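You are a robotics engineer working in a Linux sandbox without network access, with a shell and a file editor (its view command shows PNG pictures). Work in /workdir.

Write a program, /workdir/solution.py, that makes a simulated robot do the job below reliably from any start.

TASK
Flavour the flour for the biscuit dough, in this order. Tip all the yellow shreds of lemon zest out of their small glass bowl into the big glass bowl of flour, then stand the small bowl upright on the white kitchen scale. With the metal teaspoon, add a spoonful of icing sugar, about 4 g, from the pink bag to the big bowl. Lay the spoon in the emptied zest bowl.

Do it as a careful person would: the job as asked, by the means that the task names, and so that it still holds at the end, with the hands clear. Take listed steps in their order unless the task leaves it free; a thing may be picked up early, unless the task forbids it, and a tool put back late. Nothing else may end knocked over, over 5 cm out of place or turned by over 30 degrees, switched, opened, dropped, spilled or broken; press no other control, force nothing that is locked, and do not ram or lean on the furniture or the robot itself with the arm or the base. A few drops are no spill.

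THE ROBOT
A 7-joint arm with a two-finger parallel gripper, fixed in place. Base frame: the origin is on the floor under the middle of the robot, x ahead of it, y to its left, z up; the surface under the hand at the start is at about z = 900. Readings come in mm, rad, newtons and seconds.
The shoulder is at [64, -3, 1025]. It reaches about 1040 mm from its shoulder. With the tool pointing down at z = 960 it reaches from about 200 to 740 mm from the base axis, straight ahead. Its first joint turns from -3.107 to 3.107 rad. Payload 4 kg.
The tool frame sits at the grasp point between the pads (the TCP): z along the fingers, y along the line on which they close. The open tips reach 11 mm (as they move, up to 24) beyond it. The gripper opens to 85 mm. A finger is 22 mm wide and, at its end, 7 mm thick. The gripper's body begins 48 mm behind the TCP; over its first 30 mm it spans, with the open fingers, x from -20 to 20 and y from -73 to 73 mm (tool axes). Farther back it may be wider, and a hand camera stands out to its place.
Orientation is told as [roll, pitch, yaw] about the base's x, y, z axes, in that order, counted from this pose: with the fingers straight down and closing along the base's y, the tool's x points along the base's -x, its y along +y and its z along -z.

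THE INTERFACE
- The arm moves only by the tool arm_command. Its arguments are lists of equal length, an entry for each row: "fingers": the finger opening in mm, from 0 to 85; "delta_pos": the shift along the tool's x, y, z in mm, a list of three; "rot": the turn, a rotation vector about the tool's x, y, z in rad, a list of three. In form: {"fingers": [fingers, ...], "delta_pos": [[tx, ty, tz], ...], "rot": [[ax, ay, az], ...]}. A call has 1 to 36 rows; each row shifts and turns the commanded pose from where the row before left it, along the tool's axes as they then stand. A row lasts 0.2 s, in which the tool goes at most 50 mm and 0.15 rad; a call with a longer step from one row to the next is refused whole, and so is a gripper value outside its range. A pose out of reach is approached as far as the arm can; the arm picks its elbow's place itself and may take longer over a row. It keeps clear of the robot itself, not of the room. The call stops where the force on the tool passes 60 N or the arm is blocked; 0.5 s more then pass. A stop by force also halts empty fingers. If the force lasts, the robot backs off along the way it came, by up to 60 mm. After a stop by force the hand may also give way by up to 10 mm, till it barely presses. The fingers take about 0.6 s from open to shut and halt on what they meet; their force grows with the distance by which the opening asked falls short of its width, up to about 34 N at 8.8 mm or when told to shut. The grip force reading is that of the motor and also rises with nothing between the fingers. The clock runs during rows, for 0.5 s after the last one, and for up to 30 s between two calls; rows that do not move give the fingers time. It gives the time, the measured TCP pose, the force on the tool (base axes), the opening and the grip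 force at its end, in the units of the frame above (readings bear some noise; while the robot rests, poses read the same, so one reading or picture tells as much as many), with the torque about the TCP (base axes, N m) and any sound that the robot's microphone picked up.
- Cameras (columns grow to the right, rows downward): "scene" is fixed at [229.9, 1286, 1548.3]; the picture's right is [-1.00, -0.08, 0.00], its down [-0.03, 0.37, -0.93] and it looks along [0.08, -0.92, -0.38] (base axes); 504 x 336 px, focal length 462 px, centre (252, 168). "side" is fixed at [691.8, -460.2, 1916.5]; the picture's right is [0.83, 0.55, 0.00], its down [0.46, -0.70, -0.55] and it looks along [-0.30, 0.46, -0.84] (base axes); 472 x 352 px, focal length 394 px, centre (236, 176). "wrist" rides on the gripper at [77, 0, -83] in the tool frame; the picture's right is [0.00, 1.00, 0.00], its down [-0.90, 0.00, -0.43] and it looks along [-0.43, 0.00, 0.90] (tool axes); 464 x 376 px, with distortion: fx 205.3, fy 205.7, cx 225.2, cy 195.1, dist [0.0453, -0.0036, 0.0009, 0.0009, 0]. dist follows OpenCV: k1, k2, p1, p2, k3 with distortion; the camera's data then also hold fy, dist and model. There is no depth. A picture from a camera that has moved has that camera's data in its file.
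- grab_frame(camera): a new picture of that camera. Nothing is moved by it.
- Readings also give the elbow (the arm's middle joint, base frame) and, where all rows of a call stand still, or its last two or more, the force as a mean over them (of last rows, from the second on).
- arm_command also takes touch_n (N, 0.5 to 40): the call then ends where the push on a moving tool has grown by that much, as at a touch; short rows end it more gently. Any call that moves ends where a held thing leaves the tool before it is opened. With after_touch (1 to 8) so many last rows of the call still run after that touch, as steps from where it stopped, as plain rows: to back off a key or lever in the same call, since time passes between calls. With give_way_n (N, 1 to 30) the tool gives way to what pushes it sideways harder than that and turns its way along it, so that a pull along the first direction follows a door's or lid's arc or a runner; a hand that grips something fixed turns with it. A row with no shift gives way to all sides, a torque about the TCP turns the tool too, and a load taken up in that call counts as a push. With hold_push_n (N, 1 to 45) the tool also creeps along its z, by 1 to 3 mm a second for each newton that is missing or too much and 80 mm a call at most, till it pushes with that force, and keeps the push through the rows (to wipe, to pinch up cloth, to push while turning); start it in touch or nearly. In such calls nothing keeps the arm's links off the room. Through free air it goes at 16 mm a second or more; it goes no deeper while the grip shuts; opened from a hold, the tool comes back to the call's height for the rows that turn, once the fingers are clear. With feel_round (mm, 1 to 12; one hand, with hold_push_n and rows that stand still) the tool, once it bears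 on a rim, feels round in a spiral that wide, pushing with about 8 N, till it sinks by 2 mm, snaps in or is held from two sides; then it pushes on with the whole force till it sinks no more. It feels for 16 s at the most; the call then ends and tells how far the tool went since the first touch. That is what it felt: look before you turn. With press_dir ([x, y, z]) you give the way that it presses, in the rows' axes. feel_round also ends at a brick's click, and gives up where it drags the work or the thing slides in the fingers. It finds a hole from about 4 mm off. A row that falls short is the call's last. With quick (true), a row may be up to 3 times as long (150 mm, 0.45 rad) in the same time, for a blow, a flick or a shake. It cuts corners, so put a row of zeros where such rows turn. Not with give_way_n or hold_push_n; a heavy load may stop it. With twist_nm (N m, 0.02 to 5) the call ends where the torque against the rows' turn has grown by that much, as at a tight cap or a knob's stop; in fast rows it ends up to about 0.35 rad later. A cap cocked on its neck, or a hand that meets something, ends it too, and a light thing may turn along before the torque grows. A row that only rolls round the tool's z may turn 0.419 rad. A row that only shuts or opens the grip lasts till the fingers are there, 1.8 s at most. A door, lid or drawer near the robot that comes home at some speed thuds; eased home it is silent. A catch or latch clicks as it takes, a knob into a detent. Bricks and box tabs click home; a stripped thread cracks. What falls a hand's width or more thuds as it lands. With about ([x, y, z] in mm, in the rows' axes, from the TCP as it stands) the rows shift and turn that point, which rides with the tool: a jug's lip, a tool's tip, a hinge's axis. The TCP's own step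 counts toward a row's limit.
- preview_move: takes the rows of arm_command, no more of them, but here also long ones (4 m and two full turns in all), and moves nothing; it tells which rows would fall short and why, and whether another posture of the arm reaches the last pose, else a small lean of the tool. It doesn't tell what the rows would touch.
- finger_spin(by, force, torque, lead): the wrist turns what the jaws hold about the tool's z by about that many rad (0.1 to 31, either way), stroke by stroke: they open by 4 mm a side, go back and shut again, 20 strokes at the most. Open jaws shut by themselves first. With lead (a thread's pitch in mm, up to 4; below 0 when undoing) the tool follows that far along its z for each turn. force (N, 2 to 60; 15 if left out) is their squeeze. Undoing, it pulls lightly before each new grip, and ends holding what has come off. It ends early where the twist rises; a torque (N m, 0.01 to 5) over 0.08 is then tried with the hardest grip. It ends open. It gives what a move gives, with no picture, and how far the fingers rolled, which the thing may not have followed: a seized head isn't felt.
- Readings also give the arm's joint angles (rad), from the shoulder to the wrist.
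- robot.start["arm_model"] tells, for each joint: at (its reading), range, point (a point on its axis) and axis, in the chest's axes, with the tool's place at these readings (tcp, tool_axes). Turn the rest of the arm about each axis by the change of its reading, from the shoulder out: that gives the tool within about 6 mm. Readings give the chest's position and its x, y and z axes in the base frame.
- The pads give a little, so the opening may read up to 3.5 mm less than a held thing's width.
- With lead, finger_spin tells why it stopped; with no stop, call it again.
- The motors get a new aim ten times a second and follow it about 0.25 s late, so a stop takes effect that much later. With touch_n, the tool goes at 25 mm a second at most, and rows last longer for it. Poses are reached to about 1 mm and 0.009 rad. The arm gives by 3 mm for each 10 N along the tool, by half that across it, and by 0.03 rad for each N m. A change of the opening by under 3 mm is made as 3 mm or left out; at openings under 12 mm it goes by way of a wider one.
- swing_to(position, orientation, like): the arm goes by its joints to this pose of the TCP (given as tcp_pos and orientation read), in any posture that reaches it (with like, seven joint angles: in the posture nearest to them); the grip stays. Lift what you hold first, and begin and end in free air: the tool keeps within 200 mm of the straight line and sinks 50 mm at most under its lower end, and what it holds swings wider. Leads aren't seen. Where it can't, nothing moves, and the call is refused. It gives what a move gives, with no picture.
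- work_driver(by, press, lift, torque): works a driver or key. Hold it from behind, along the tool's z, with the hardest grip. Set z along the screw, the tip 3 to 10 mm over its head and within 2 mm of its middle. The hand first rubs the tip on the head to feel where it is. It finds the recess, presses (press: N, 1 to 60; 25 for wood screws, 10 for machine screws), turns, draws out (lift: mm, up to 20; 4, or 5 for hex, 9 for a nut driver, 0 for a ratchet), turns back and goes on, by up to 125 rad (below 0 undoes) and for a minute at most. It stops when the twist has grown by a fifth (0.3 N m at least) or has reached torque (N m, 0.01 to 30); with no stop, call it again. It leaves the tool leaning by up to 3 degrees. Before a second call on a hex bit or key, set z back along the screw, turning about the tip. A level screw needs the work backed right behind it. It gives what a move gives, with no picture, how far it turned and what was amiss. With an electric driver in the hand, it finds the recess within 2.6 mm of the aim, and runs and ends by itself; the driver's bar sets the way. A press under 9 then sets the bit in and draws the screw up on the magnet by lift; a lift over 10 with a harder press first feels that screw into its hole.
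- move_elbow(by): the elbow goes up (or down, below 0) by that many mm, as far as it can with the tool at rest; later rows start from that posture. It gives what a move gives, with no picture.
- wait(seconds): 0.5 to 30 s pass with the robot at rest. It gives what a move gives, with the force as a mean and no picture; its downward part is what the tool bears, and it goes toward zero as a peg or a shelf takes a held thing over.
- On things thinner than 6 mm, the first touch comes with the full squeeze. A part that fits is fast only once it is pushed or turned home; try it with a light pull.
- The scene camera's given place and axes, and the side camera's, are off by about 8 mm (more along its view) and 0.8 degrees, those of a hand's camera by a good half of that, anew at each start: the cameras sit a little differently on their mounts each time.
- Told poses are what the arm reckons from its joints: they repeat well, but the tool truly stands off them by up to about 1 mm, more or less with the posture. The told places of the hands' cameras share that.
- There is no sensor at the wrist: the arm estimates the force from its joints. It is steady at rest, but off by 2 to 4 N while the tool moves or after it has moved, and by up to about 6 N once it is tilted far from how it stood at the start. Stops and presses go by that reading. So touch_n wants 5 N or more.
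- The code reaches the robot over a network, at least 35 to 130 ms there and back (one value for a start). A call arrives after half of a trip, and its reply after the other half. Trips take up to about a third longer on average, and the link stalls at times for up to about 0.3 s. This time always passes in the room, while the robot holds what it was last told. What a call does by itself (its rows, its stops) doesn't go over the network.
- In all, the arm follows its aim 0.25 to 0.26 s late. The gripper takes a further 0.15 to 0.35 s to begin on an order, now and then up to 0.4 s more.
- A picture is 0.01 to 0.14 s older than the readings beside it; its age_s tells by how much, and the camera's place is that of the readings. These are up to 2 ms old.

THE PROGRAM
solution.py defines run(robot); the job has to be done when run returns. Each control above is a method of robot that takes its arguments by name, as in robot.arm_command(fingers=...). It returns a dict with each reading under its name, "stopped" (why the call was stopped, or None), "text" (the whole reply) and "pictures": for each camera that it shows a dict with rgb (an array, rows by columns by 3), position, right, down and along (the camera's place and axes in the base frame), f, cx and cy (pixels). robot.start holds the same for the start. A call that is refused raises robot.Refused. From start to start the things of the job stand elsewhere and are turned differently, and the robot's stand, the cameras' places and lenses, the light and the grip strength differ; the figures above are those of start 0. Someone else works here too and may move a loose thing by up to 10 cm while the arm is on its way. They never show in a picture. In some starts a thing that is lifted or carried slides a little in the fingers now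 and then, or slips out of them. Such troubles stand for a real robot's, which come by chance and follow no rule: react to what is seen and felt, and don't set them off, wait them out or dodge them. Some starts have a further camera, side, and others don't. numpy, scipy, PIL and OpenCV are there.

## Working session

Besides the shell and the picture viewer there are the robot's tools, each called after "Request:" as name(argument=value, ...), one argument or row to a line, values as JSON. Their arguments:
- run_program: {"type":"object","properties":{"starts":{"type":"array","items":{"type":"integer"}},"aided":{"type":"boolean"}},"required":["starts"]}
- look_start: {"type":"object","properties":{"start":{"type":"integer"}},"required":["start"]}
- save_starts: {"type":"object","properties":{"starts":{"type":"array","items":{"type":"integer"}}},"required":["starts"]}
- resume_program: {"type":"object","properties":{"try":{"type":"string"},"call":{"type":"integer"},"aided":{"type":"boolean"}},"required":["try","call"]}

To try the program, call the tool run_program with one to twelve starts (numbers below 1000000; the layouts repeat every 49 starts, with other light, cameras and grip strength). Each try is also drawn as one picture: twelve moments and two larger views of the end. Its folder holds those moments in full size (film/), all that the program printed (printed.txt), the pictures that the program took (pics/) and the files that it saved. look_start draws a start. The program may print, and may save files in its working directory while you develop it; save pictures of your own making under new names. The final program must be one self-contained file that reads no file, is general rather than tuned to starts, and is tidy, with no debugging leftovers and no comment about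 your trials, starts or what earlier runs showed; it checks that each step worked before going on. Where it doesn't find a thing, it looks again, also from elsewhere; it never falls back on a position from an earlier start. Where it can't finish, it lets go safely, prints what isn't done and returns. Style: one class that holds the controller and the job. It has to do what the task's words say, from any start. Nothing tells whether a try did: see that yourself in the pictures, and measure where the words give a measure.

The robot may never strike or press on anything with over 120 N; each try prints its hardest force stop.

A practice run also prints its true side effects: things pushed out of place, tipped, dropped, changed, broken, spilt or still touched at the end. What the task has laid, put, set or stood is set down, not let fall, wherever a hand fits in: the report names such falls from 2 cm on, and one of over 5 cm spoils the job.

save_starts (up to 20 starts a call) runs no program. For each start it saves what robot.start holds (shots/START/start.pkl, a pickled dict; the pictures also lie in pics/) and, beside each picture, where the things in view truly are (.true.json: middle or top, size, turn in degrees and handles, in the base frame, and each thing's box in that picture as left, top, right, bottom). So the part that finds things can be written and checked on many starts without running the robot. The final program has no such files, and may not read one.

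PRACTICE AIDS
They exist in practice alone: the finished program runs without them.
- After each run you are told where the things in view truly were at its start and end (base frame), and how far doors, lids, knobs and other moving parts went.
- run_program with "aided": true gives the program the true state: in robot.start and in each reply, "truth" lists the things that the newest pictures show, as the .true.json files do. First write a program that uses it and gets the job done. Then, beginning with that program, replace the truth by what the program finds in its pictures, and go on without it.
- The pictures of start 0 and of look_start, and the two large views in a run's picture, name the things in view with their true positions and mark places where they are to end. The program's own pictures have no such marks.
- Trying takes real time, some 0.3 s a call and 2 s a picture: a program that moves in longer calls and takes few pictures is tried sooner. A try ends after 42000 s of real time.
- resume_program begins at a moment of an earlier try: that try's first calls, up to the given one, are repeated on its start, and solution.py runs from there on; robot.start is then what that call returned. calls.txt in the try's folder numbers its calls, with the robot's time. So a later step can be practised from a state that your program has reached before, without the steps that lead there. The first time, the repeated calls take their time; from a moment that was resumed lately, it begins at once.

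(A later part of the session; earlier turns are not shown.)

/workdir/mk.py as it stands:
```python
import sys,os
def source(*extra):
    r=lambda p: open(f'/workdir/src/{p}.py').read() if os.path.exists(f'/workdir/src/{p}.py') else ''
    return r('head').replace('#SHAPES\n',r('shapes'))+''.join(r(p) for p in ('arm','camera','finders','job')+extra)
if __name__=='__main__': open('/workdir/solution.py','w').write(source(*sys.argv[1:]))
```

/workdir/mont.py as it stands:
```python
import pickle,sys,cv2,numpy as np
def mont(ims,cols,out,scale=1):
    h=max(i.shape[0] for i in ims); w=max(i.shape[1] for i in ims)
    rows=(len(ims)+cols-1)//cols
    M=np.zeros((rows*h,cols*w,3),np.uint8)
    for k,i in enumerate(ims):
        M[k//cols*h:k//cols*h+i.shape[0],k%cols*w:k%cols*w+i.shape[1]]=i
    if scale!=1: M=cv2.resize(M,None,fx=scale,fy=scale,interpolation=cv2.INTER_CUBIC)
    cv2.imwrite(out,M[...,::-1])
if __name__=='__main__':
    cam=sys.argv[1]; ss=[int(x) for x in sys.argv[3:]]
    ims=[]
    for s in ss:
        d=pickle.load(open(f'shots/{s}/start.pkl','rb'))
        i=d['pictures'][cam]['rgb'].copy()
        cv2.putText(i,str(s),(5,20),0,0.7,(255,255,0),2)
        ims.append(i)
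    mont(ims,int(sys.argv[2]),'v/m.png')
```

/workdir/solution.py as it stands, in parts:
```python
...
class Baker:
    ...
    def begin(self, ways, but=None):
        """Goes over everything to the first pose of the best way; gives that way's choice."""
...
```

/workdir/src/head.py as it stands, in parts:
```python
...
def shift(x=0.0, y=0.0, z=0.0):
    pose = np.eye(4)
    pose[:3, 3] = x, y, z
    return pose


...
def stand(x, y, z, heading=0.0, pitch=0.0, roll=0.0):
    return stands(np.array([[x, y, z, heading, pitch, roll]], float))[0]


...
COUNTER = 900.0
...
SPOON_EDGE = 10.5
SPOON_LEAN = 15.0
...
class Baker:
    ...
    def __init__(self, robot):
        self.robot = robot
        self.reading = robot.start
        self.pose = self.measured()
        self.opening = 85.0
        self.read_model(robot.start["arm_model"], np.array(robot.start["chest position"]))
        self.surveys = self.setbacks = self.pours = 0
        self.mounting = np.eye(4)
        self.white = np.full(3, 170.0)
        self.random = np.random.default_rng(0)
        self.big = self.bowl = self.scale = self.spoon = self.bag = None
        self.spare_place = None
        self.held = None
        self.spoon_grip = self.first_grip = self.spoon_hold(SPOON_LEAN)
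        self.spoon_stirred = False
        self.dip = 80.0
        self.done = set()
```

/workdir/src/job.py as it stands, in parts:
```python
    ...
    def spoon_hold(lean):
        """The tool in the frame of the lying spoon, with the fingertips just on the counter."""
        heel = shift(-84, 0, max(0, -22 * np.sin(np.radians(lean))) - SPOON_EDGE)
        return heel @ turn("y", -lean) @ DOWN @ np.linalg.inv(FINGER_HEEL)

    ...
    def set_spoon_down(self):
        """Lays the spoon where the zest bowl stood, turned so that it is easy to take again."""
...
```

```bash
cd /workdir && cat src/job.py
```

```text
    # ---- Holding ----

    def check_grip(self):
        if self.reading["width"] < 1.2:
            raise RuntimeError(f"the {TITLES[self.held]} left the fingers")

    def withdraw(self, height):
        self.move(shift(z=height) @ self.pose, step=12)

    def let_go(self, opening):
        self.fingers(opening)
        self.held = None

    # ---- The zest ----

    @staticmethod
    def bowl_pose(x, y, foot, heading):
        return stand(x, y, foot + BOWL_HEIGHT, heading) @ BOWL_GRIP

    def held_bowl(self):
        """The place and the heading of the bowl in the hand."""
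        rim = self.pose @ np.linalg.inv(BOWL_GRIP)
        return *rim[:2, 3], (heading_of(rim @ turn("z", 90)) - 120) % 360 + 30

    def pour_pose(self, heading, tilt, ahead=0.0, rise=0.0):
        """The lip stays over the middle of the big bowl, higher while the small bowl hangs below it."""
        lip = COUNTER + BIG_HEIGHT + 57 + 0.8 * max(0, 60 - tilt) + rise
        return stand(*self.big[:2, 3], lip, heading) @ stand(ahead, 0, 0, 0, tilt) @ shift(-BOWL_RADIUS) @ BOWL_GRIP

    def pour_way(self, x, y, heading, pouring):
        """Up, over the big bowl and ever steeper; the last four poses are the ends of two slanting shakes."""
        over = self.pour_pose(pouring, 0) @ np.linalg.inv(BOWL_GRIP)
        halfway = self.bowl_pose(*(over[:2, 3] + (x, y)) / 2, CARRY, (heading + pouring) / 2)
        return [self.bowl_pose(x, y, CARRY, heading), halfway,
                *(self.pour_pose(pouring, tilt) for tilt in (0, 20, 40, 60, 80, 100, 120, 136)),
                *(self.pour_pose(pouring, 136, *end) for end in ((35, 35), (-35, -5), (-20, 55), (15, -10)))]

    def take_bowl(self):
        """Takes the zest bowl by its rim, from a side that lets the arm pour."""
        self.seek("bowl")
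        if self.bowl[2, 3] == COUNTER:
            self.locate("scale")
        self.locate("bowl")
        x, y, foot = self.bowl[:3, 3]
        if foot == COUNTER:
            self.spare_place = x, y
        ways = []
        for heading, pouring in product(range(45, 346, 15), range(45, 136, 15)):
            grasp = self.bowl_pose(x, y, foot, heading)
            poses = [shift(z=60) @ grasp, grasp, *self.pour_way(x, y, heading, pouring)]
            ways.append((abs(heading - 100) / 300, poses, heading))
        self.fingers(42)
        heading = self.begin(ways, but="bowl")
        self.confirm("bowl", self.snap(), 15)
        grasp = self.bowl_pose(*self.bowl[:3, 3], heading)
        self.move(shift(z=35) @ grasp)
        if self.move(grasp, step=5, touch_n=8):
            raise RuntimeError("a finger met the zest bowl")
        if not 3 < self.fingers(0) < 12:
            self.fingers(42)
            raise RuntimeError("the fingers missed the zest bowl's rim")
        self.held = "bowl"
        self.move(shift(z=15) @ grasp, step=5)
        self.move(self.bowl_pose(*self.bowl[:2, 3], CARRY, heading), step=20)
        self.check_grip()

    def tip_zest(self):
        self.seek(*SHAPES)
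        self.locate("big")
        self.take_bowl()
        for _ in range(3):
            ways = [(0, self.pour_way(*self.held_bowl(), pouring), None) for pouring in range(45, 136, 15)]
            poses = self.plan(ways, swing=False)[0]
            self.move(*poses[:3], step=25, angle=5)
            self.check_grip()
            if self.recheck("big", self.snap()) < 20:
                break
        else:
            raise RuntimeError("the big bowl does not stay in one place")
        self.move(*poses[3:-4], angle=4)
        shakes = (poses[-4:-2] * 3 + poses[-2:]) * 2
        self.move(*np.repeat(shakes, 2, axis=0), poses[-5], step=150, quick=True)
        self.pours += 1
        self.move(*poses[-6:1:-1])
        self.check_grip()

    def bowl_way(self, x, y, foot):
        """From the hand's place to a stop short of the goal, with a view of it, then over and onto it."""
        *here, start = self.held_bowl()
        ways = []
        for change in range(-150, 151, 15):
            heading = start + change
            short = (stand(x, y, 0, heading) @ shift(-60))[:2, 3]
            ways.append((abs(change) / 200, [self.bowl_pose(*(short + here) / 2, CARRY, start + change / 2),
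                                             self.bowl_pose(*short, CARRY, heading),
                                             self.bowl_pose(x, y, CARRY, heading),
                                             self.bowl_pose(x, y, foot, heading)], None))
        return self.plan(ways, swing=False)[0]

    def set_bowl_down(self, over, rest):
        self.move(over, shift(z=32) @ rest, step=20)
        if not self.move(shift(z=-25) @ rest, step=2, touch_n=5):
            raise RuntimeError("the zest bowl met nothing to stand on")
        self.let_go(34)
        self.bowl = shift(*(rest @ np.linalg.inv(BOWL_GRIP) @ shift(z=-BOWL_HEIGHT))[:3, 3].round())
        self.withdraw(60)

    def stand_bowl(self):
        if not self.held:
            self.take_bowl()
        for _ in range(3):
            poses = self.bowl_way(*self.scale[:3, 3])
            self.move(*poses[:2], step=25)
            self.check_grip()
            if self.recheck("scale", self.snap()) < 12:
                break
        else:
            raise RuntimeError("the scale does not stay in one place")
        self.set_bowl_down(*poses[2:])
        if self.zest_left(self.locate("bowl")) and self.pours < 3:
            self.done.clear()
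            raise RuntimeError("some zest is still in its bowl")
        if apart(self.bowl, self.scale)[0] > 35:
            raise RuntimeError("the zest bowl stands off the middle of the scale")

    # ---- The spoon ----

    @staticmethod
    def spoon_hold(lean):
        """The tool in the frame of the lying spoon, with the fingertips just on the counter."""
        heel = shift(-84, 0, max(0, -22 * np.sin(np.radians(lean))) - SPOON_EDGE)
        return heel @ turn("y", -lean) @ DOWN @ np.linalg.inv(FINGER_HEEL)

    def level_spoon(self):
        """A spoon that has been shoved or dropped may lie rolled: a light press on its handle's end rights it."""
        def press(yaw):
            return self.spoon @ stand(-102, 0, -SPOON_EDGE, 0, -8) @ turn("z", yaw) @ DOWN @ shift(z=-24)

        self.fingers(0)
        yaw = self.begin([(abs(yaw) / 90, [shift(z=50) @ press(yaw), press(yaw)], yaw) for yaw in (0, 90, -90, 180)])
        self.move(shift(z=16) @ press(yaw), step=15)
        self.move(shift(z=-3) @ press(yaw), step=1.5, touch_n=6)
        self.withdraw(40)
        self.spoon_stirred = False

    def take_spoon(self):
        """Takes the spoon by its handle, with the tool leaning as the scoop needs it if the arm can."""
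        for _ in range(3):
            last = self.spoon
            self.locate("spoon")
            if not self.spoon_stirred and apart(last, self.spoon)[0] < 15:
                break
            self.level_spoon()
        self.spoon_stirred = True
        ways = []
        for lean in (SPOON_LEAN, 0, -15):
            grasp = self.spoon @ self.spoon_hold(lean)
            ways.append(((SPOON_LEAN - lean) / 4, [shift(z=45) @ grasp, grasp], lean))
        self.fingers(24)
        hold = self.spoon_hold(self.begin(ways))
        self.confirm("spoon", self.snap(), 8)
        grasp = self.spoon @ hold
        self.move(shift(z=14) @ grasp, step=15)
        self.move(shift(z=-5) @ grasp, step=1.5, touch_n=5)
        if abs(self.pose[2, 3] - grasp[2, 3]) > 3.5:
            raise RuntimeError("the fingers did not get down beside the spoon")
        self.move(shift(z=0.5) @ self.pose)
        self.confirm("spoon", self.snap(), 6)
        if self.fingers(0) < 5:
            self.fingers(24)
            raise RuntimeError("the fingers missed the spoon's handle")
        self.held = "spoon"
        self.spoon_grip = self.first_grip = hold
        self.move(shift(z=35) @ self.pose, step=8)
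        self.check_grip()
        self.gauge_spoon(self.snap())

    def holds_for_scooping(self):
        distance, angle = apart(self.spoon_grip, self.spoon_hold(SPOON_LEAN))
        return self.held == "spoon" and distance < 18 and angle < 14

    def set_spoon_down(self):
        """Lays the spoon where the zest bowl stood, turned so that it is easy to take again."""
        ways = []
        for heading in (-105, -90, -75, 75, 90, 105):
            spoon = stand(*self.spare_place, COUNTER + SPOON_EDGE, heading) @ shift(47)
            rest = spoon @ self.spoon_grip
            ways.append((0, [shift(z=45) @ rest, rest, spoon @ self.spoon_hold(SPOON_LEAN)], spoon))
        self.spoon = self.begin(ways)
        self.move(shift(z=15) @ self.spoon @ self.spoon_grip, step=15)
        self.move(shift(z=-6) @ self.spoon @ self.spoon_grip, step=1.5, touch_n=5)
        self.let_go(24)
        self.withdraw(40)

    def spoon_pose(self, place, heading, ahead, height, pitch, roll=0.0):
        """The tool's pose that puts the spoon's hollow ahead of place and height over its foot."""
        return stand(*place[:3, 3], heading) @ stand(ahead, 0, height, 0, pitch, roll) @ self.spoon_grip

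    # ---- The sugar ----

    def scoop_way(self, heading, level):
        """In steeply, forward through the sugar, then out as flat as the bag's rear edge allows."""
        keys = [(0, 185, 68), (-3, 115, 70), (0, self.dip + 3, 70)]
        for height in (*np.linspace(self.dip, 155, 9), 195):
            pitch = np.interp(height, (60, 80, 100, 110, 140, 155), (61, 53, 43, 36, 10, 2))
            keys.append((np.interp(height, (80, 155), (22, 10)), height, max(pitch, level)))
        return [self.spoon_pose(self.bag, heading, *key) for key in keys]

    def carry_way(self, place, heading, level, tipping):
        middle = shift(*(place[:3, 3] + self.big[:3, 3]) / 2)
        return [self.spoon_pose(place, heading, 8, 175, level),
                self.spoon_pose(middle, (heading + tipping) / 2, 0, 175, level),
                *(self.spoon_pose(self.big, tipping, 0, height, pitch)
                  for height, pitch in ((165, level), (135, 30), (122, 50), (122, 76)))]

    def empty_spoon(self, *poses):
        """Tips the spoon through the poses and jogs it."""
        self.move(*poses, step=10, angle=4)
        self.move(*[shift(z=20) @ self.pose, self.pose] * 2)

    def scoop(self):
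        """Scoops deeper or shallower till the spoon bears the amount wanted; gives its heading and pitch."""
        ways = []
        for side, skew, level in product((0, 180), (0, -10, 10, -20, 20), (5, 15, 25)):
            heading = heading_of(self.bag) + side + skew
            poses = self.scoop_way(heading, level)
            ways += [(abs(skew) / 15 + level / 30 + abs(change) / 200,
                      [poses[-1], *poses, *self.carry_way(self.bag, heading, level, heading + change)],
                      (heading, level)) for change in (-60, 0, 60)]
        heading, level = self.begin(ways, but="bag")
        for _ in range(10):
            hover, empty = self.pose, self.snap()
            self.confirm("bag", empty, 20)
            self.gauge_spoon(empty)
            if not self.holds_for_scooping():
                raise RuntimeError("the spoon has slid too far in the fingers")
            poses = self.scoop_way(heading, level)
            self.move(poses[0], step=20)
            self.move(poses[1], step=15, angle=4)
            self.move(*poses[2:-1], hover, step=5, angle=2.5)
            self.check_grip()
            loaded = self.snap()
            if abs(loaded.width - empty.width) < 0.25:
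                grams = self.weigh(empty, loaded)
                if SUGAR_WANTED[0] <= grams <= SUGAR_WANTED[1]:
                    return heading, level
                self.dip = np.clip(self.dip + np.clip(2 * (grams - np.mean(SUGAR_WANTED)), -7, 7), 58, 105)
            self.empty_spoon(*poses[-2:-7:-1], poses[1])
            self.move(poses[0], poses[-1], step=20)
        raise RuntimeError("no fitting spoonful came out of the bag")

    def add_sugar(self):
        self.locate("big")
        self.locate("bag")
        self.take_spoon()
        if not self.holds_for_scooping():
            self.set_spoon_down()
            self.take_spoon()
        heading, level = self.scoop()
        place = self.bag
        for _ in range(3):
            ways = [(abs(change) / 200, self.carry_way(place, heading, level, heading + change), heading + change)
                    for change in range(-105, 106, 15)]
            poses, heading, _ = self.plan(ways, swing=False, but="bag")
            self.move(*poses[:3], step=14, angle=3)
            self.check_grip()
            place = self.big
            loaded = self.snap()
            if (self.find("big", loaded, ease=0.8) or 0) < 25:
                break
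        for _ in range(3):
            self.empty_spoon(*poses[3:])
            self.done.add("add the sugar")
            self.move(*poses[-2:1:-1])
            if self.weigh(self.snap(), loaded) > SUGAR_WANTED[0] / 2:
                break

    def lay_spoon(self):
        if not self.held:
            if self.spoon_in_bowl(self.locate("bowl")):
                return
            self.take_spoon()
        ways = []
        for heading, roll in product(range(0, 360, 15), (0, -12, 12, -24, 24)):
            rest = self.spoon_pose(self.bowl, heading, *SPOON_REST, roll)
            ways.append((abs(roll) / 20, [shift(z=85) @ rest, rest], (heading, roll)))
        heading, roll = self.begin(ways, but="bowl")
        view = self.snap()
        self.confirm("bowl", view, 15)
        self.gauge_spoon(view)
        rest = self.spoon_pose(self.bowl, heading, *SPOON_REST, roll)
        self.move(shift(z=20) @ rest, step=15)
        self.move(rest, step=2, touch_n=5)
        self.let_go(30)
        self.spoon = None
        self.withdraw(65)
        if not self.spoon_in_bowl(self.locate("bowl")):
            raise RuntimeError("the spoon is not to be seen in the zest bowl")

    # ---- The job ----

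    def free_hand(self):
        """Sets down whatever is still held, where the zest bowl stood, and draws the hand up."""
        if self.held and self.reading["width"] < 1.2:
            setattr(self, self.held, None)
            self.held = None
        if self.held == "bowl":
            x, y, heading = self.held_bowl()
            self.move(self.bowl_pose(x, y, CARRY, heading), step=20, angle=4)
            poses = self.bowl_way(*self.spare_place, COUNTER)
            self.move(*poses[:2], step=25)
            self.set_bowl_down(*poses[2:])
        elif self.held == "spoon":
            self.set_spoon_down()
        elif self.pose[2, 3] < COUNTER + 120:
            self.withdraw(55)
        self.rise(COUNTER + 220)

    def work(self):
        steps = {"tip the zest into the flour": self.tip_zest, "stand its bowl on the scale": self.stand_bowl,
                 "add the sugar": self.add_sugar, "lay the spoon in the bowl": self.lay_spoon}
        while self.setbacks < 12:
            try:
                self.free_hand()
                for name, step in steps.items():
                    if name not in self.done:
                        step()
                        self.done.add(name)
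                break
            except (RuntimeError, self.robot.Refused) as trouble:
                print("Setback:", trouble)
                self.setbacks += 1
        try:
            self.free_hand()
        except (RuntimeError, self.robot.Refused) as trouble:
            print("The hand could not be freed:", trouble)
        left = [name for name in steps if name not in self.done]
        print("Not done: " + "; ".join(left) if left else "Done.")


def run(robot):
    Baker(robot).work()
```

```bash
cd /workdir && cat src/aided.py lg.sh; cat off.py; ls runs | tail -30
```

```text
# ================= development only =================
import pickle, inspect, time
NAMES = dict(big='glass mixing bowl', bowl='zest bowl', scale='kitchen scale pan', spoon='teaspoon', bag='bag of icing sugar')
class Spy:
    def __init__(s, robot):
        s.r = robot; s.start = s.last = robot.start; s.Refused = robot.Refused; s.truth = {}; s.n = 0; s.log = open('log.txt', 'w'); s.tag = ''; s.note(robot.start)
    def note(s, r):
        for t in r.get('truth') or []: s.truth[t['name']] = t
    def who(s):
        return '/'.join(f.function for f in inspect.stack()[2:9][::-1] if f.function not in ('run', '<module>', 'work', '_run_code', '_run_module_code', 'run_path', 'call', '<listcomp>'))
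    def __getattr__(s, k):
        def call(**kw):
            s.n += 1
            try: r = getattr(s.r, k)(**kw)
            except s.Refused as e:
                print(s.n, k, 'REFUSED', e, np.round(kw.get('like', 0), 2), s.who()); raise
            s.note(r)
            if k != 'grab_frame':
                s.last = r
                print(file=s.log, *(s.n, k[:5], 't%.0f' % r['t'], np.round(r['tcp_pos']), 'F', r['contact_force'], 'w', r['width'], 'q', np.round(r['joint angles'], 2), ('like ' + str(np.round(kw['like'], 2))) if 'like' in kw and np.abs(np.array(kw['like']) - r['joint angles']).max() > 0.2 else '', (r['stopped'] or '')[:60], r.get('sound', ''), s.who()), flush=True)
            else:
                s.file = '%03d_%s' % (s.n, s.who().replace('/snap', '').replace('/', '.'))
                pickle.dump(dict(pic=r['pictures'][kw['camera']], truth=r.get('truth'), reading={k: v for k, v in s.last.items() if k not in ('truth', 'pictures')}), open(s.file + '.pkl', 'wb'))
            return r
        return call
def true_pose(t, name):
    if name == 'scale': return stand(*t['top'], t['yaw'])
    if name == 'spoon': return stand(*t['centre'][:2], COUNTER + SPOON_EDGE, t['yaw']) @ shift(47)
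    return stand(*t['centre'][:2], t['foot_top_z'][0] if name == 'bowl' else COUNTER, t['yaw'])
class Dev(Baker):
    def say(self, *a): print(self.robot.n, *a, file=self.robot.log, flush=True)
    def off(self, name):
        t = self.robot.truth.get(NAMES[name]); p = getattr(self, name)
        if t is None or p is None: return None if p is None else p[:2, 3].round()
        d = np.linalg.inv(true_pose(t, name)) @ p; k = SHAPES[name].turns
        return 'err %s h %.0f tilt %s' % (d[:2, 3].round(1), (heading_of(d) + k) % (2 * k) - k if k else 0, t.get('tilt'))
    def match(self, *a):
        r = super().match(*a); self.marks = getattr(self, 'marks', []) + [round(float(r[1]), 2)]; return r
    def survey(self):
        self.marks = []; t = time.process_time(); super().survey()
        self.say('SURVEY', self.marks, 'cpu %.1f' % (time.process_time() - t), *[(n, self.off(n)) for n in SHAPES])
        pickle.dump((self.mounting, self.white), open('cal.pkl', 'wb'))
    def find(self, name, view, ease=1.0):
        self.marks = []; r = super().find(name, view, ease)
        self.say('FIND', name, self.marks, 'moved', r and round(r), self.off(name)); return r
    def gauge_spoon(self, view):
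        self.marks = []; super().gauge_spoon(view)
        d = self.first_grip @ np.linalg.inv(self.spoon_grip); t = self.robot.truth.get('teaspoon'); p = view.tool @ np.linalg.inv(self.spoon_grip)
        self.say('GAUGE', self.marks, d[:3, 3].round(1), 'turn %.0f' % apart(d, np.eye(4))[1], t and ((np.linalg.inv(p) @ [*t['centre'], 1])[:3] - (-47, 0, -3.5)).round(1), t and 'tilt err %.0f' % (np.degrees(np.arccos(p[2, 2])) - t['tilt']))
    def weigh(self, a, b):
        g = super().weigh(a, b); self.say('WEIGH %.1f dip %.0f' % (g, self.dip)); pickle.dump(self.spoon_grip, open('%03d.grip' % self.robot.n, 'wb')); return g
    def zest_left(self, v):
        r = super().zest_left(v); self.say('ZEST', r); return r
    def spoon_in_bowl(self, v):
        self.marks = []; r = super().spoon_in_bowl(v); self.say('INBOWL', r, self.marks); return r
def run(robot):
    Dev(Spy(robot)).work()
#!/bin/bash
# lg.sh run [from to]: short log
sed -E 's/q \[[^]]*\]//; s/like \[[^]]*\]//; s/ +/ /g' runs/$1/log.txt | awk -v a=${2:-0} -v b=${3:-9999} '$1>=a && $1<=b' | cut -c1-${W:-200}
"""offline harness"""
import pickle,glob,os,sys,time,types,numpy as np,cv2
from mont import mont
def build(parts=('head','arm','camera','finders','job')):
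    import mk; src=mk.source()
    m=types.ModuleType('sol'); m.DEBUG=False; m.EDGE=0.07; exec(compile(src,'sol','exec'),m.__dict__); return m
S=build()
NAMES = dict(zest='zest bowl', big='glass mixing bowl', bowl='zest bowl', scale='kitchen scale pan', spoon='teaspoon', bag='bag of icing sugar')
def load(f): return pickle.load(open(f,'rb'))
def true_pose(t, name):
    if name == 'scale': return S.stand(*t['top'], t['yaw'])
    if name == 'spoon': return S.stand(*t['centre'][:2], 900 + S.SPOON_EDGE, t['yaw']) @ S.shift(47)
    return S.stand(*t['centre'][:2], t['foot_top_z'][0] if name == 'bowl' else 900, t['yaw'])
class Fake:
    Refused=RuntimeError
    def __init__(s,start): s.start=start
def snap(b,d):
    b.robot.grab_frame=lambda camera: d
    return b.snap()
def view_of(b,f):
    d=load(f); b.reading=d['reading']; v=snap(b,{'pictures':{'wrist':d['pic']}}); v.truth={t['name']:t for t in d['truth'] or []}; v.file=f; v.width=d['reading']['width']; return v
def true(v,name): return true_pose(v.truth[NAMES[name]],name) if NAMES[name] in v.truth else None
def baker(run,fresh=False):
    n=int(run.split('start')[1]); st=load(f'shots/{n if n<60 else n%49}/start.pkl'); b=S.Baker(Fake(st))
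    first=[snap(b,st)] if n<60 else []
    for v in first: v.file='runs/'+run+'/000'
    b.views=first+[view_of(b,f) for f in sorted(glob.glob(f'runs/{run}/*survey*.pkl'))[:4]]
    c=f'runs/{run}/cal.pkl'
    if os.path.exists(c) and not fresh: b.mounting,b.white=load(c)
    else: b.calibrate(b.views); pickle.dump((b.mounting,b.white),open(c,'wb'))
    return b
RUNS=sorted(os.path.basename(d) for d in glob.glob('runs/*') if glob.glob(d+'/*survey*.pkl'))

def crop(b,v,thing,pose,size=450,pad=12,second=None,text=''):
    u,w=b.pixels(v,np.vstack([p for _,_,p in thing.parts]),pose); c=np.array([(u.min()+u.max())/2,(w.min()+w.max())/2]); h=max(np.ptp(u),np.ptp(w))/2+pad
    k=size/(2*h); M=np.array([[k,0,size/2-k*c[0]],[0,k,size/2-k*c[1]]]); im=cv2.warpAffine(np.uint8(v.rgb),M,(size,size),flags=cv2.INTER_CUBIC)
    for ps,col in ((second,(0,255,255)),(pose,(255,0,0))):
        if ps is None: continue
        for kind,_,pts in thing.parts:
            u,w=b.pixels(v,pts,ps); P=np.int32(np.round(np.c_[u,w,np.ones(len(u))]@M.T))
            for p in P:
                if kind in('edge','finger'): cv2.circle(im,tuple(map(int,p)),1,col,-1)
                elif ps is pose: cv2.circle(im,tuple(map(int,p)),1,(0,255,0),-1)
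    cv2.putText(im,v.file.split('/')[1][4:]+' '+os.path.basename(v.file)[:3]+' '+text,(5,15),0,0.45,(255,255,0),1)
    return im
def six(p): return np.r_[p[:3,3],S.Rotation.from_matrix(p[:3,:3]).as_euler('ZYX',degrees=True)]
020_start19
020_start25
020_start26
020_start28
021_start34
021_start35
021_start37
021_start38
021_start39
021_start40
021_start46
021_start47
022_start34
023_start28
024_start0
024_start12
025_start12
025_start15
025_start19
025_start28
026_start25
026_start26
026_start28
026_start35
027_start14
027_start16
027_start17
027_start18
027_start20
027_start21
```

```bash
cd /workdir && python - <<'E'
import re
p='src/job.py'; s=open(p).read()
old=s[s.index('    def set_spoon_down(self):'):s.index('        self.spoon = self.begin(ways)')]
new='''    def set_spoon_down(self):
        """Lays the spoon where the zest bowl stood or back where it lay, turned so that it is easy to take again."""
        places = [stand(*self.spare_place, COUNTER + SPOON_EDGE, heading) @ shift(47) for heading in range(0, 360, 15)]
        ways = []
        for spoon in (*places, self.spoon):
            rest = spoon @ self.spoon_grip
            ways += [(0, [shift(z=45) @ rest, rest, spoon @ self.spoon_hold(SPOON_LEAN)], spoon),
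                     (5, [shift(z=45) @ rest, rest, rest], spoon)]
'''
s=s.replace(old,new); open(p,'w').write(s)
p='src/head.py'; s=open(p).read(); s=s.replace('self.dip = 80.0','self.dip = 77.0'); open(p,'w').write(s)
E
python mk.py aided; python -m pyflakes solution.py | head
```

```text
python3.13: No module named pyflakes
```

Request:
run_program(
  starts=[12,20,25,26],
  aided=true,
)

```text
start 12: the program ran to its end; ended at 918 s after 522 calls; force stops 0; side effects: none; picture: runs/028_start12/film.png
truly, at the start (base frame, mm): zest bowl middle [440.0, 80.0, 933.0], turned -90.0 degrees; glass mixing bowl middle [530.0, -180.0, 959.0], turned -90.0 degrees; kitchen scale pan top [703.0, 56.0, 918.0], turned -87.0 degrees; teaspoon middle [401.0, 391.0, 907.0], turned 86.0 degrees; bag of icing sugar middle [470.0, -410.0, 969.0], turned -90.0 degrees; kitchen scale tare button middle [602.0, -4.0, 919.0], slid to -0.0 (shut 0.0, open 2.0)
truly, at the end (base frame, mm): zest bowl middle [703.0, 58.0, 951.0], turned -114.0 degrees; glass mixing bowl middle [530.0, -180.0, 959.0], turned -90.0 degrees; kitchen scale pan top [703.0, 56.0, 918.0], turned -87.0 degrees; teaspoon middle [437.0, 77.0, 908.0], turned 75.0 degrees; bag of icing sugar middle [470.0, -410.0, 969.0], turned -90.0 degrees; kitchen scale tare button middle [602.0, -4.0, 919.0], slid to -0.0 (shut 0.0, open 2.0); kitchen scale middle [685.0, 55.0, 909.0], turned -87.0 degrees; pastry brush middle [700.0, 260.0, 906.0], turned -2.0 degrees
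truly, parts that move: kitchen scale tare button slides from 0 (shut) to 2 (open) mm: -0 at the start, -0 to -0 on the way, -0 at the end; top baking unit drawer slides from 0 (shut) to 475 (open) mm: 0 at the start, 0 to 0 on the way, 0 at the end; right baking cupboard door turns from 0 (shut) to 108 (open) degrees: 0 at the start, 0 to 0 on the way, 0 at the end; cooker front left knob turns from 180 (shut) to 0 (open) degrees: 180 at the start, 180 to 180 on the way, 180 at the end; second baking unit drawer slides from 0 (shut) to 475 (open) mm: 0 at the start, 0 to 0 on the way, 0 at the end
Setback: some zest is still in its bowl
Setback: the zest bowl stands off the middle of the scale
Setback: stopped in row 8: the held thing left the tool; the commanded pose is now the measured one
Setback: the spoon has moved
Setback: the arm has no way to do that
Setback: the arm has no way to do that
Setback: the arm has no way to do that
Setback: the arm has no way to do that
Setback: the arm has no way to do that
388 swing_to REFUSED it found no way there; nothing moved [-0.48 -0.38 -0.26  1.87 -0.44  1.01  1.45] free_hand/set_spoon_down/begin/swing
Setback: the arm has no way to do that
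Setback: the arm has no way to do that
Setback: the arm has no way to do that
Not done: add the sugar; lay the spoon in the bowl

start 20: the program ran to its end; ended at 419 s after 229 calls; force stops 0; side effects: none; picture: runs/028_start20/film.png
truly, at the start (base frame, mm): zest bowl middle [440.0, 130.0, 933.0], turned -90.0 degrees; glass mixing bowl middle [530.0, -130.0, 959.0], turned -90.0 degrees; kitchen scale pan top [703.0, 106.0, 918.0], turned -87.0 degrees; teaspoon middle [472.0, 529.0, 907.0], turned -171.0 degrees; bag of icing sugar middle [440.0, -342.0, 969.0], turned 17.0 degrees; kitchen scale tare button middle [602.0, 45.0, 919.0], slid to -0.0 (shut 0.0, open 2.0)
truly, at the end (base frame, mm): zest bowl middle [718.0, 114.0, 951.0], turned -140.0 degrees; glass mixing bowl middle [530.0, -130.0, 959.0], turned -90.0 degrees; kitchen scale pan top [703.0, 106.0, 918.0], turned -87.0 degrees; teaspoon middle [491.0, 538.0, 907.0], turned -167.0 degrees; bag of icing sugar middle [440.0, -342.0, 969.0], turned 17.0 degrees; biscuit dough middle [650.0, 450.0, 912.0]; unbaked ring biscuit middle [645.0, 740.0, 906.0], turned -67.0 degrees; rolling pin middle [775.0, 585.0, 928.0], turned 0.0 degrees; pastry brush middle [700.0, 310.0, 906.0], turned -2.0 degrees; unbaked ring biscuit middle [725.0, 742.0, 906.0], turned -21.0 degrees; unbaked round biscuit middle [645.0, 830.0, 906.0], turned -90.0 degrees
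truly, parts that move: kitchen scale tare button slides from 0 (shut) to 2 (open) mm: -0 at the start, -0 to -0 on the way, -0 at the end; top baking unit drawer slides from 0 (shut) to 475 (open) mm: 0 at the start, 0 to 0 on the way, 0 at the end
Setback: stopped in row 7: the held thing left the tool; the commanded pose is now the measured one
Setback: the arm has no way to do that
Setback: the arm has no way to do that
Setback: the arm has no way to do that
Setback: the arm has no way to do that
Setback: the arm has no way to do that
Setback: the arm has no way to do that
Setback: the arm has no way to do that
Setback: the arm has no way to do that
Setback: the arm has no way to do that
Setback: the arm has no way to do that
Setback: the arm has no way to do that
Not done: add the sugar; lay the spoon in the bowl

start 25: the program ran to its end; ended at 288 s after 144 calls; force stops 0; side effects: none; picture: runs/028_start25/film.png
truly, at the start (base frame, mm): zest bowl middle [373.0, 103.0, 933.0], turned -174.0 degrees; glass mixing bowl middle [480.0, -130.0, 959.0], turned -90.0 degrees; kitchen scale pan top [653.0, 106.0, 918.0], turned -87.0 degrees; teaspoon middle [401.0, 497.0, 907.0], turned -108.0 degrees; bag of icing sugar middle [389.0, -359.0, 969.0], turned -109.0 degrees
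truly, at the end (base frame, mm): zest bowl middle [656.0, 107.0, 951.0], turned 99.0 degrees; glass mixing bowl middle [480.0, -130.0, 959.0], turned -90.0 degrees; kitchen scale pan top [653.0, 106.0, 918.0], turned -87.0 degrees; teaspoon middle [662.0, 123.0, 959.0], turned -119.0 degrees; bag of icing sugar middle [389.0, -359.0, 969.0], turned -109.0 degrees; kitchen scale middle [635.0, 105.0, 909.0], turned -87.0 degrees; kitchen scale tare button middle [552.0, 45.0, 919.0], slid to -0.0 (shut 0.0, open 2.0); pastry brush middle [650.0, 310.0, 906.0], turned -2.0 degrees; icing bowl middle [855.0, 195.0, 927.0], turned -90.0 degrees; filling bowl middle [850.0, 50.0, 927.0], turned -90.0 degrees; ring biscuit middle [798.0, 390.0, 909.0], turned -5.0 degrees; round biscuit middle [840.0, 366.0, 909.0], turned -90.0 degrees; biscuit dough middle [600.0, 450.0, 912.0]; lid middle [1030.0, 185.0, 1145.0], turned -80.0 degrees; ring biscuit middle [798.0, 439.0, 909.0], turned -22.0 degrees; biscuit plate middle [840.0, 415.0, 912.0], turned -90.0 degrees
truly, parts that move: kitchen scale tare button slides from 0 (shut) to 2 (open) mm: -0 at the start, -0 to -0 on the way, -0 at the end; top baking unit drawer slides from 0 (shut) to 475 (open) mm: 0 at the start, 0 to 0 on the way, 0 at the end; cooker front left knob turns from 180 (shut) to 0 (open) degrees: 180 at the start, 180 to 180 on the way, 180 at the end; second baking unit drawer slides from 0 (shut) to 475 (open) mm: 0 at the start, 0 to 0 on the way, 0 at the end
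Done.

start 26: the program ran to its end; ended at 380 s after 189 calls; force stops 0; side effects: none; picture: runs/028_start26/film.png
truly, at the start (base frame, mm): zest bowl middle [322.0, 157.0, 933.0], turned -92.0 degrees; glass mixing bowl middle [480.0, -130.0, 959.0], turned -90.0 degrees; kitchen scale pan top [653.0, 106.0, 918.0], turned -87.0 degrees; teaspoon middle [384.0, 365.0, 907.0], turned -101.0 degrees; bag of icing sugar middle [416.0, -335.0, 969.0], turned 118.0 degrees; kitchen scale tare button middle [552.0, 45.0, 919.0], slid to -0.0 (shut 0.0, open 2.0)
truly, at the end (base frame, mm): zest bowl middle [665.0, 122.0, 951.0], turned -159.0 degrees; glass mixing bowl middle [480.0, -130.0, 959.0], turned -90.0 degrees; kitchen scale pan top [653.0, 106.0, 918.0], turned -87.0 degrees; teaspoon middle [679.0, 113.0, 959.0], turned 149.0 degrees; bag of icing sugar middle [416.0, -335.0, 969.0], turned 118.0 degrees; kitchen scale middle [635.0, 105.0, 909.0], turned -87.0 degrees; kitchen scale tare button middle [552.0, 45.0, 919.0], slid to -0.0 (shut 0.0, open 2.0); filling bowl middle [850.0, 50.0, 927.0], turned -90.0 degrees; icing bowl middle [855.0, 195.0, 927.0], turned -90.0 degrees; pastry brush middle [650.0, 310.0, 906.0], turned -2.0 degrees; lid middle [1030.0, 185.0, 1145.0], turned -80.0 degrees; ring biscuit middle [798.0, 390.0, 909.0], turned -5.0 degrees; round biscuit middle [840.0, 366.0, 909.0], turned -90.0 degrees; open bag of flour middle [1025.0, 50.0, 994.0], turned -96.0 degrees; amaretto bottle middle [1030.0, 185.0, 1026.0], turned -80.0 degrees; biscuit dough middle [600.0, 450.0, 912.0]
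truly, parts that move: kitchen scale tare button slides from 0 (shut) to 2 (open) mm: -0 at the start, -0 to -0 on the way, -0 at the end; top baking unit drawer slides from 0 (shut) to 475 (open) mm: 0 at the start, 0 to 0 on the way, 0 at the end; right baking cupboard door turns from 0 (shut) to 108 (open) degrees: 0 at the start, 0 to 0 on the way, 0 at the end; cooker front left knob turns from 180 (shut) to 0 (open) degrees: 180 at the start, 180 to 180 on the way, 180 at the end
Setback: the spoon has moved
Setback: the held thing left the tool; the commanded pose is now the measured one
Done.
```

```bash
cd /workdir && W=170 ./lg.sh 028_start20 | sed -n '20,130p'
```

```text
23 arm_c t44 [ 430. 162. 1120.] F [1.5, 0.5, -0.7] w 41.5 tip_zest/take_bowl/begin/rise/move
24 swing t47 [ 382. 126. 1120.] F [0.8, 0.3, 0.2] w 41.5 tip_zest/take_bowl/begin/swing
25 swing t50 [ 373. 109. 1120.] F [0.2, 1.4, 1.2] w 41.5 tip_zest/take_bowl/begin/swing
26 arm_c t51 [ 373. 110. 1018.] F [-0.3, -0.1, 1.7] w 41.5 tip_zest/take_bowl/begin/move
27 FIND bowl [0.47, 0.47] moved 4 err [ 5.7 -1.8] h 0 tilt 0
28 arm_c t52 [371. 106. 992.] F [-0.5, 0.0, 1.5] w 41.5 tip_zest/take_bowl/move
29 arm_c t54 [371. 106. 957.] F [0.1, -0.1, 1.7] w 41.5 tip_zest/take_bowl/move
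30 arm_c t56 [371. 106. 958.] F [0.8, 0.0, 3.0] w 6.1 tip_zest/take_bowl/fingers/move
31 arm_c t58 [371. 107. 971.] F [-0.2, 1.1, -2.5] w 5.4 tip_zest/take_bowl/move
32 arm_c t60 [ 370. 106. 1116.] F [0.1, -0.2, -2.1] w 5.4 tip_zest/take_bowl/move
33 arm_c t64 [ 442. -188. 1116.] F [0.0, 1.1, -1.8] w 5.4 _run_module_as_main/tip_zest/move
34 FIND big [0.29, 0.29] moved 7 err [-4.4 -0.6] h 0 tilt 0
35 arm_c t72 [ 472. -75. 1138.] F [-0.7, 2.6, -1.8] w 5.4 _run_module_as_main/tip_zest/move
36 arm_c t73 [ 474. -68. 1133.] F [-1.8, 2.0, -1.3] w 5.4 _run_module_as_main/tip_zest/move
37 arm_c t80 [ 474. -68. 1133.] F [-2.1, 4.4, -1.7] w 5.4 _run_module_as_main/tip_zest/move
38 arm_c t85 [ 443. -188. 1116.] F [-0.3, 0.3, -1.7] w 5.1 _run_module_as_main/tip_zest/move
39 arm_c t88 [ 609. 109. 1116.] F [1.4, 0.5, -2.0] w 4.8 _run_module_as_main/stand_bowl/move
40 FIND scale [0.45, 0.45] moved 2 err [ 1.8 -2.3] h -0 tilt None
41 arm_c t91 [ 651. 151. 1007.] F [1.1, 0.5, -2.5] w 4.8 stand_bowl/set_bowl_down/move
42 arm_c t94 [652. 151. 986.] F [-0.4, 1.1, -2.1] w 4.8 stopped in row 14: the force on the tool changed by as much stand_bowl/set_bowl_down/move
43 arm_c t96 [652. 151. 986.] F [0.1, 0.9, -0.4] w 34.0 stand_bowl/set_bowl_down/let_go/fingers/move
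44 arm_c t98 [ 652. 150. 1046.] F [0.7, 0.9, 0.7] w 34.0 stand_bowl/set_bowl_down/withdraw/move
45 arm_c t100 [ 652. 150. 1046.] F [0.9, 1.2, 0.6] w 85.3 stand_bowl/locate/fingers/move
46 arm_c t101 [ 652. 149. 1120.] F [0.3, 0.9, -0.1] w 85.3 stand_bowl/locate/look_from/begin/rise/move
47 swing t104 [ 642. 125. 1120.] F [-0.4, 0.5, 0.7] w 85.3 stand_bowl/locate/look_from/begin/swing
48 swing t108 [ 640. 93. 1120.] F [0.2, 0.2, 0.6] w 85.3 stand_bowl/locate/look_from/begin/swing
49 arm_c t109 [ 640. 93. 1082.] F [-0.2, -0.6, 0.0] w 85.3 stand_bowl/locate/look_from/begin/move
50 FIND bowl [0.48, 0.74] moved 20 err [1.2 1.2] h 0 tilt 0
50 ZEST False
51 arm_c t111 [ 640. 93. 1083.] F [0.0, -0.6, -0.1] w 85.3 add_sugar/locate/fingers/move
52 arm_c t112 [ 639. 93. 1120.] F [0.4, -0.5, -0.4] w 85.3 add_sugar/locate/look_from/begin/rise/move
53 swing t114 [ 497. -118. 1192.] F [1.2, 0.6, -0.3] w 85.3 add_sugar/locate/look_from/begin/swing
54 FIND big [0.72, 0.72] moved 6 err [ 1.9 -0.2] h 0 tilt 0
55 arm_c t115 [ 497. -118. 1192.] F [1.3, 0.6, -0.3] w 85.3 add_sugar/locate/fingers/move
56 swing t117 [ 413. -325. 1142.] F [0.4, 0.1, 0.4] w 85.3 add_sugar/locate/look_from/begin/swing
57 FIND bag [0.56, 0.56] moved 1 err [-2.4 -3. ] h 1 tilt 0
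58 arm_c t119 [ 413. -325. 1142.] F [0.5, 0.0, 0.4] w 85.3 add_sugar/take_spoon/locate/fingers/move
59 swing t122 [ 503. 72. 1141.] F [-0.1, -0.4, 0.2] w 85.3 add_sugar/take_spoon/locate/look_from/begin/swing
60 swing t125 [ 403. 496. 1120.] F [0.2, -0.2, 0.5] w 85.3 add_sugar/take_spoon/locate/look_from/begin/swing
61 arm_c t126 [ 403. 495. 1061.] F [0.6, 0.3, 0.9] w 85.3 add_sugar/take_spoon/locate/look_from/begin/move
62 FIND spoon [0.61, 0.61] moved 2 err [-0.1 1.7] h 1 tilt 0
63 arm_c t129 [ 403. 495. 1062.] F [0.6, 0.5, 0.6] w 24.5 add_sugar/take_spoon/fingers/move
64 arm_c t130 [ 403. 495. 1120.] F [-0.1, 0.9, -0.4] w 24.5 add_sugar/take_spoon/begin/rise/move
65 swing t138 [ 492. 531. 1120.] F [0.1, 0.6, -0.2] w 24.5 add_sugar/take_spoon/begin/swing
66 arm_c t139 [492. 531. 971.] F [0.3, -0.1, 0.8] w 24.5 add_sugar/take_spoon/begin/move
67 FIND spoon [0.55, 0.55] moved 1 err [1.4 1.5] h 1 tilt 0
68 arm_c t141 [491. 532. 940.] F [0.9, 0.4, 0.1] w 24.5 add_sugar/take_spoon/move
69 arm_c t144 [490. 532. 926.] F [0.3, 0.0, 0.9] w 24.5 stopped in row 13: the force on the tool changed by as much add_sugar/take_spoon/move
70 arm_c t145 [490. 532. 926.] F [0.3, 0.1, 0.3] w 24.5 add_sugar/take_spoon/move
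71 FIND spoon [0.48, 0.48] moved 1 err [0.7 1.6] h 1 tilt 0
72 arm_c t147 [490. 532. 926.] F [1.0, 0.3, 0.3] w 7.5 add_sugar/take_spoon/fingers/move
73 arm_c t149 [490. 532. 961.] F [-0.4, 0.0, -0.5] w 7.5 add_sugar/take_spoon/move
74 GAUGE [0.37] [-0.3 -0.4 0.6] turn 1 [-0.7 -1.8 -1.7] tilt err 1
75 arm_c t151 [ 490. 532. 1134.] F [0.7, 0.7, 0.1] w 0.0 stopped in row 7: the held thing left the tool; the commande add_sugar/set_spoon_down/begin/rise/move
76 arm_c t153 [ 490. 532. 1134.] F [0.4, 0.3, 0.4] w 85.3 add_sugar/locate/fingers/move
77 swing t157 [ 550. 187. 1192.] F [0.9, 0.6, -0.2] w 85.3 add_sugar/locate/look_from/begin/swing
78 swing t161 [ 497. -124. 1192.] F [-0.1, 1.0, -0.1] w 85.3 add_sugar/locate/look_from/begin/swing
79 FIND big [0.75, 0.75] moved 1 err [1.9 0.4] h 0 tilt 0
80 arm_c t162 [ 497. -124. 1192.] F [0.0, 1.0, -0.2] w 85.3 add_sugar/locate/fingers/move
81 swing t165 [ 412. -325. 1142.] F [2.5, 0.4, -0.5] w 85.3 add_sugar/locate/look_from/begin/swing
82 FIND bag [0.56, 0.56] moved 0 err [-2. -3.] h 1 tilt 0
83 arm_c t166 [ 412. -324. 1142.] F [2.7, 0.5, -0.5] w 85.3 add_sugar/take_spoon/locate/fingers/move
84 arm_c t168 [ 412. -324. 1142.] F [2.7, 0.5, -0.5] w 85.3 take_spoon/locate/seek/survey/survey/fingers/move
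85 swing t170 [ 506. 3. 1222.] F [1.1, 0.5, 0.2] w 85.3 locate/seek/survey/survey/look_from/begin/swing
86 swing t173 [ 466. 352. 1222.] F [0.9, -0.3, -0.5] w 85.3 locate/seek/survey/survey/look_from/begin/swing
88 swing t176 [ 476. 111. 1222.] F [1.4, 0.4, 0.4] w 85.3 locate/seek/survey/survey/look_from/begin/swing
90 swing t178 [ 474. -93. 1221.] F [1.1, -0.2, -0.2] w 85.3 locate/seek/survey/survey/look_from/begin/swing
92 swing t182 [ 463. -301. 1222.] F [-0.1, 0.7, -0.2] w 85.3 locate/seek/survey/survey/look_from/begin/swing
93 SURVEY [0.51, 0.62, 0.54, 0.49, 0.49] cpu 3.6 ('big', 'err [1.9 0.4] h 0 tilt 0') ('bowl', 'err [1.2 1.2] h 0 tilt 0') ('scale', 'err [ 1.8 -2.3] h -0 tilt None') ('ba
94 swing t188 [ 528. 105. 1222.] F [1.8, 0.8, -1.0] w 85.3 add_sugar/take_spoon/locate/look_from/begin/swing
95 swing t191 [ 406. 525. 1119.] F [1.2, -0.3, 1.0] w 85.3 add_sugar/take_spoon/locate/look_from/begin/swing
96 arm_c t192 [ 406. 525. 1062.] F [0.0, 1.5, -0.3] w 85.3 add_sugar/take_spoon/locate/look_from/begin/move
97 FIND spoon [0.57, 0.57] moved 2 err [-0.5 2.5] h 1 tilt 13
98 arm_c t195 [ 406. 525. 1062.] F [0.8, 1.1, -0.6] w 0.0 add_sugar/take_spoon/level_spoon/fingers/move
99 arm_c t196 [ 406. 524. 1120.] F [0.6, 1.8, -0.1] w 0.0 free_hand/rise/move
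100 arm_c t198 [ 406. 524. 1120.] F [0.1, 1.4, 0.4] w 85.3 add_sugar/locate/fingers/move
101 swing t201 [ 521. -100. 1192.] F [0.8, 0.8, -0.1] w 85.3 add_sugar/locate/look_from/begin/swing
102 FIND big [0.74, 0.74] moved 2 err [ 3. -1.2] h 0 tilt 0
103 arm_c t203 [ 521. -99. 1192.] F [0.8, 0.9, -0.3] w 85.3 add_sugar/locate/fingers/move
104 swing t205 [ 444. -312. 1142.] F [1.6, 1.1, 0.3] w 85.3 add_sugar/locate/look_from/begin/swing
105 FIND bag [0.56, 0.56] moved 1 err [-3. -2.9] h 1 tilt 0
106 arm_c t207 [ 444. -312. 1142.] F [1.6, 1.3, 0.0] w 85.3 add_sugar/take_spoon/locate/fingers/move
107 swing t210 [ 522. 96. 1142.] F [1.8, 0.4, -0.9] w 85.3 add_sugar/take_spoon/locate/look_from/begin/swing
108 swing t212 [ 407. 525. 1120.] F [0.3, 0.8, -0.2] w 85.3 add_sugar/take_spoon/locate/look_from/begin/swing
109 arm_c t214 [ 407. 524. 1062.] F [0.3, -0.4, 1.1] w 85.3 add_sugar/take_spoon/locate/look_from/begin/move
110 FIND spoon [0.57, 0.57] moved 0 err [-0.2 2.2] h 1 tilt 13
111 arm_c t216 [ 407. 524. 1062.] F [0.2, -0.4, 0.8] w 0.0 add_sugar/take_spoon/level_spoon/fingers/move
112 arm_c t217 [ 408. 524. 1120.] F [0.9, 1.1, -2.0] w 0.0 free_hand/rise/move
113 arm_c t219 [ 408. 524. 1120.] F [0.6, 1.1, -1.3] w 85.3 add_sugar/locate/fingers/move
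114 swing t223 [ 519. -101. 1192.] F [0.4, -0.2, 0.2] w 85.3 add_sugar/locate/look_from/begin/swing
115 FIND big [0.74, 0.74] moved 0 err [ 3. -0.7] h 0 tilt 0
116 arm_c t224 [ 519. -100. 1192.] F [0.5, -0.2, 0.2] w 85.3 add_sugar/locate/fingers/move
117 swing t226 [ 442. -313. 1142.] F [0.9, -0.7, -0.5] w 85.3 add_sugar/locate/look_from/begin/swing
118 FIND bag [0.56, 0.56] moved 0 err [-2.8 -3.1] h 1 tilt 0
119 arm_c t228 [ 442. -312. 1142.] F [0.8, -0.8, -0.4] w 85.3 add_sugar/take_spoon/locate/fingers/move
120 swing t230 [ 518. 89. 1142.] F [0.6, -0.2, -0.8] w 85.3 add_sugar/take_spoon/locate/look_from/begin/swing
121 swing t233 [ 408. 508. 1120.] F [0.4, 0.6, 0.2] w 85.3 add_sugar/take_spoon/locate/look_from/begin/swing
122 arm_c t234 [ 408. 507. 1063.] F [0.9, -0.7, 0.9] w 85.3 add_sugar/take_spoon/locate/look_from/begin/move
123 FIND spoon [0.57, 0.57] moved 1 err [-0.2 1.5] h 1 tilt 13
124 arm_c t236 [ 409. 507. 1062.] F [1.1, -0.4, 0.6] w 0.0 add_sugar/take_spoon/level_spoon/fingers/move
125 arm_c t238 [ 408. 506. 1120.] F [0.8, 1.3, -0.5] w 0.0 free_hand/rise/move
126 arm_c t240 [ 408. 506. 1120.] F [0.8, 1.0, -0.4] w 85.3 add_sugar/locate/fingers/move
127 swing t243 [ 505. -110. 1192.] F [1.0, 0.8, -0.1] w 85.3 add_sugar/locate/look_from/begin/swing
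128 FIND big [0.75, 0.75] moved 1 err [ 2.2 -0.1] h 0 tilt 0
129 arm_c t244 [ 505. -109. 1192.] F [0.9, 0.8, 0.1] w 85.3 add_sugar/locate/fingers/move
130 swing t247 [ 443. -312. 1142.] F [1.2, 0.3, 0.4] w 85.3 add_sugar/locate/look_from/begin/swing
131 FIND bag [0.56, 0.56] moved 0 err [-2.8 -3.4] h 1 tilt 0
132 arm_c t248 [ 443. -312. 1142.] F [1.2, 0.4, 0.4] w 85.3 add_sugar/take_spoon/locate/fingers/move
133 swing t252 [ 521. 96. 1142.] F [0.7, 0.1, 0.0] w 85.3 add_sugar/take_spoon/locate/look_from/begin/swing
134 swing t254 [ 406. 525. 1120.] F [0.3, 0.6, 0.0] w 85.3 add_sugar/take_spoon/locate/look_from/begin/swing
135 arm_c t255 [ 407. 525. 1062.] F [1.3, 0.3, 0.0] w 85.3 add_sugar/take_spoon/locate/look_from/begin/move
```

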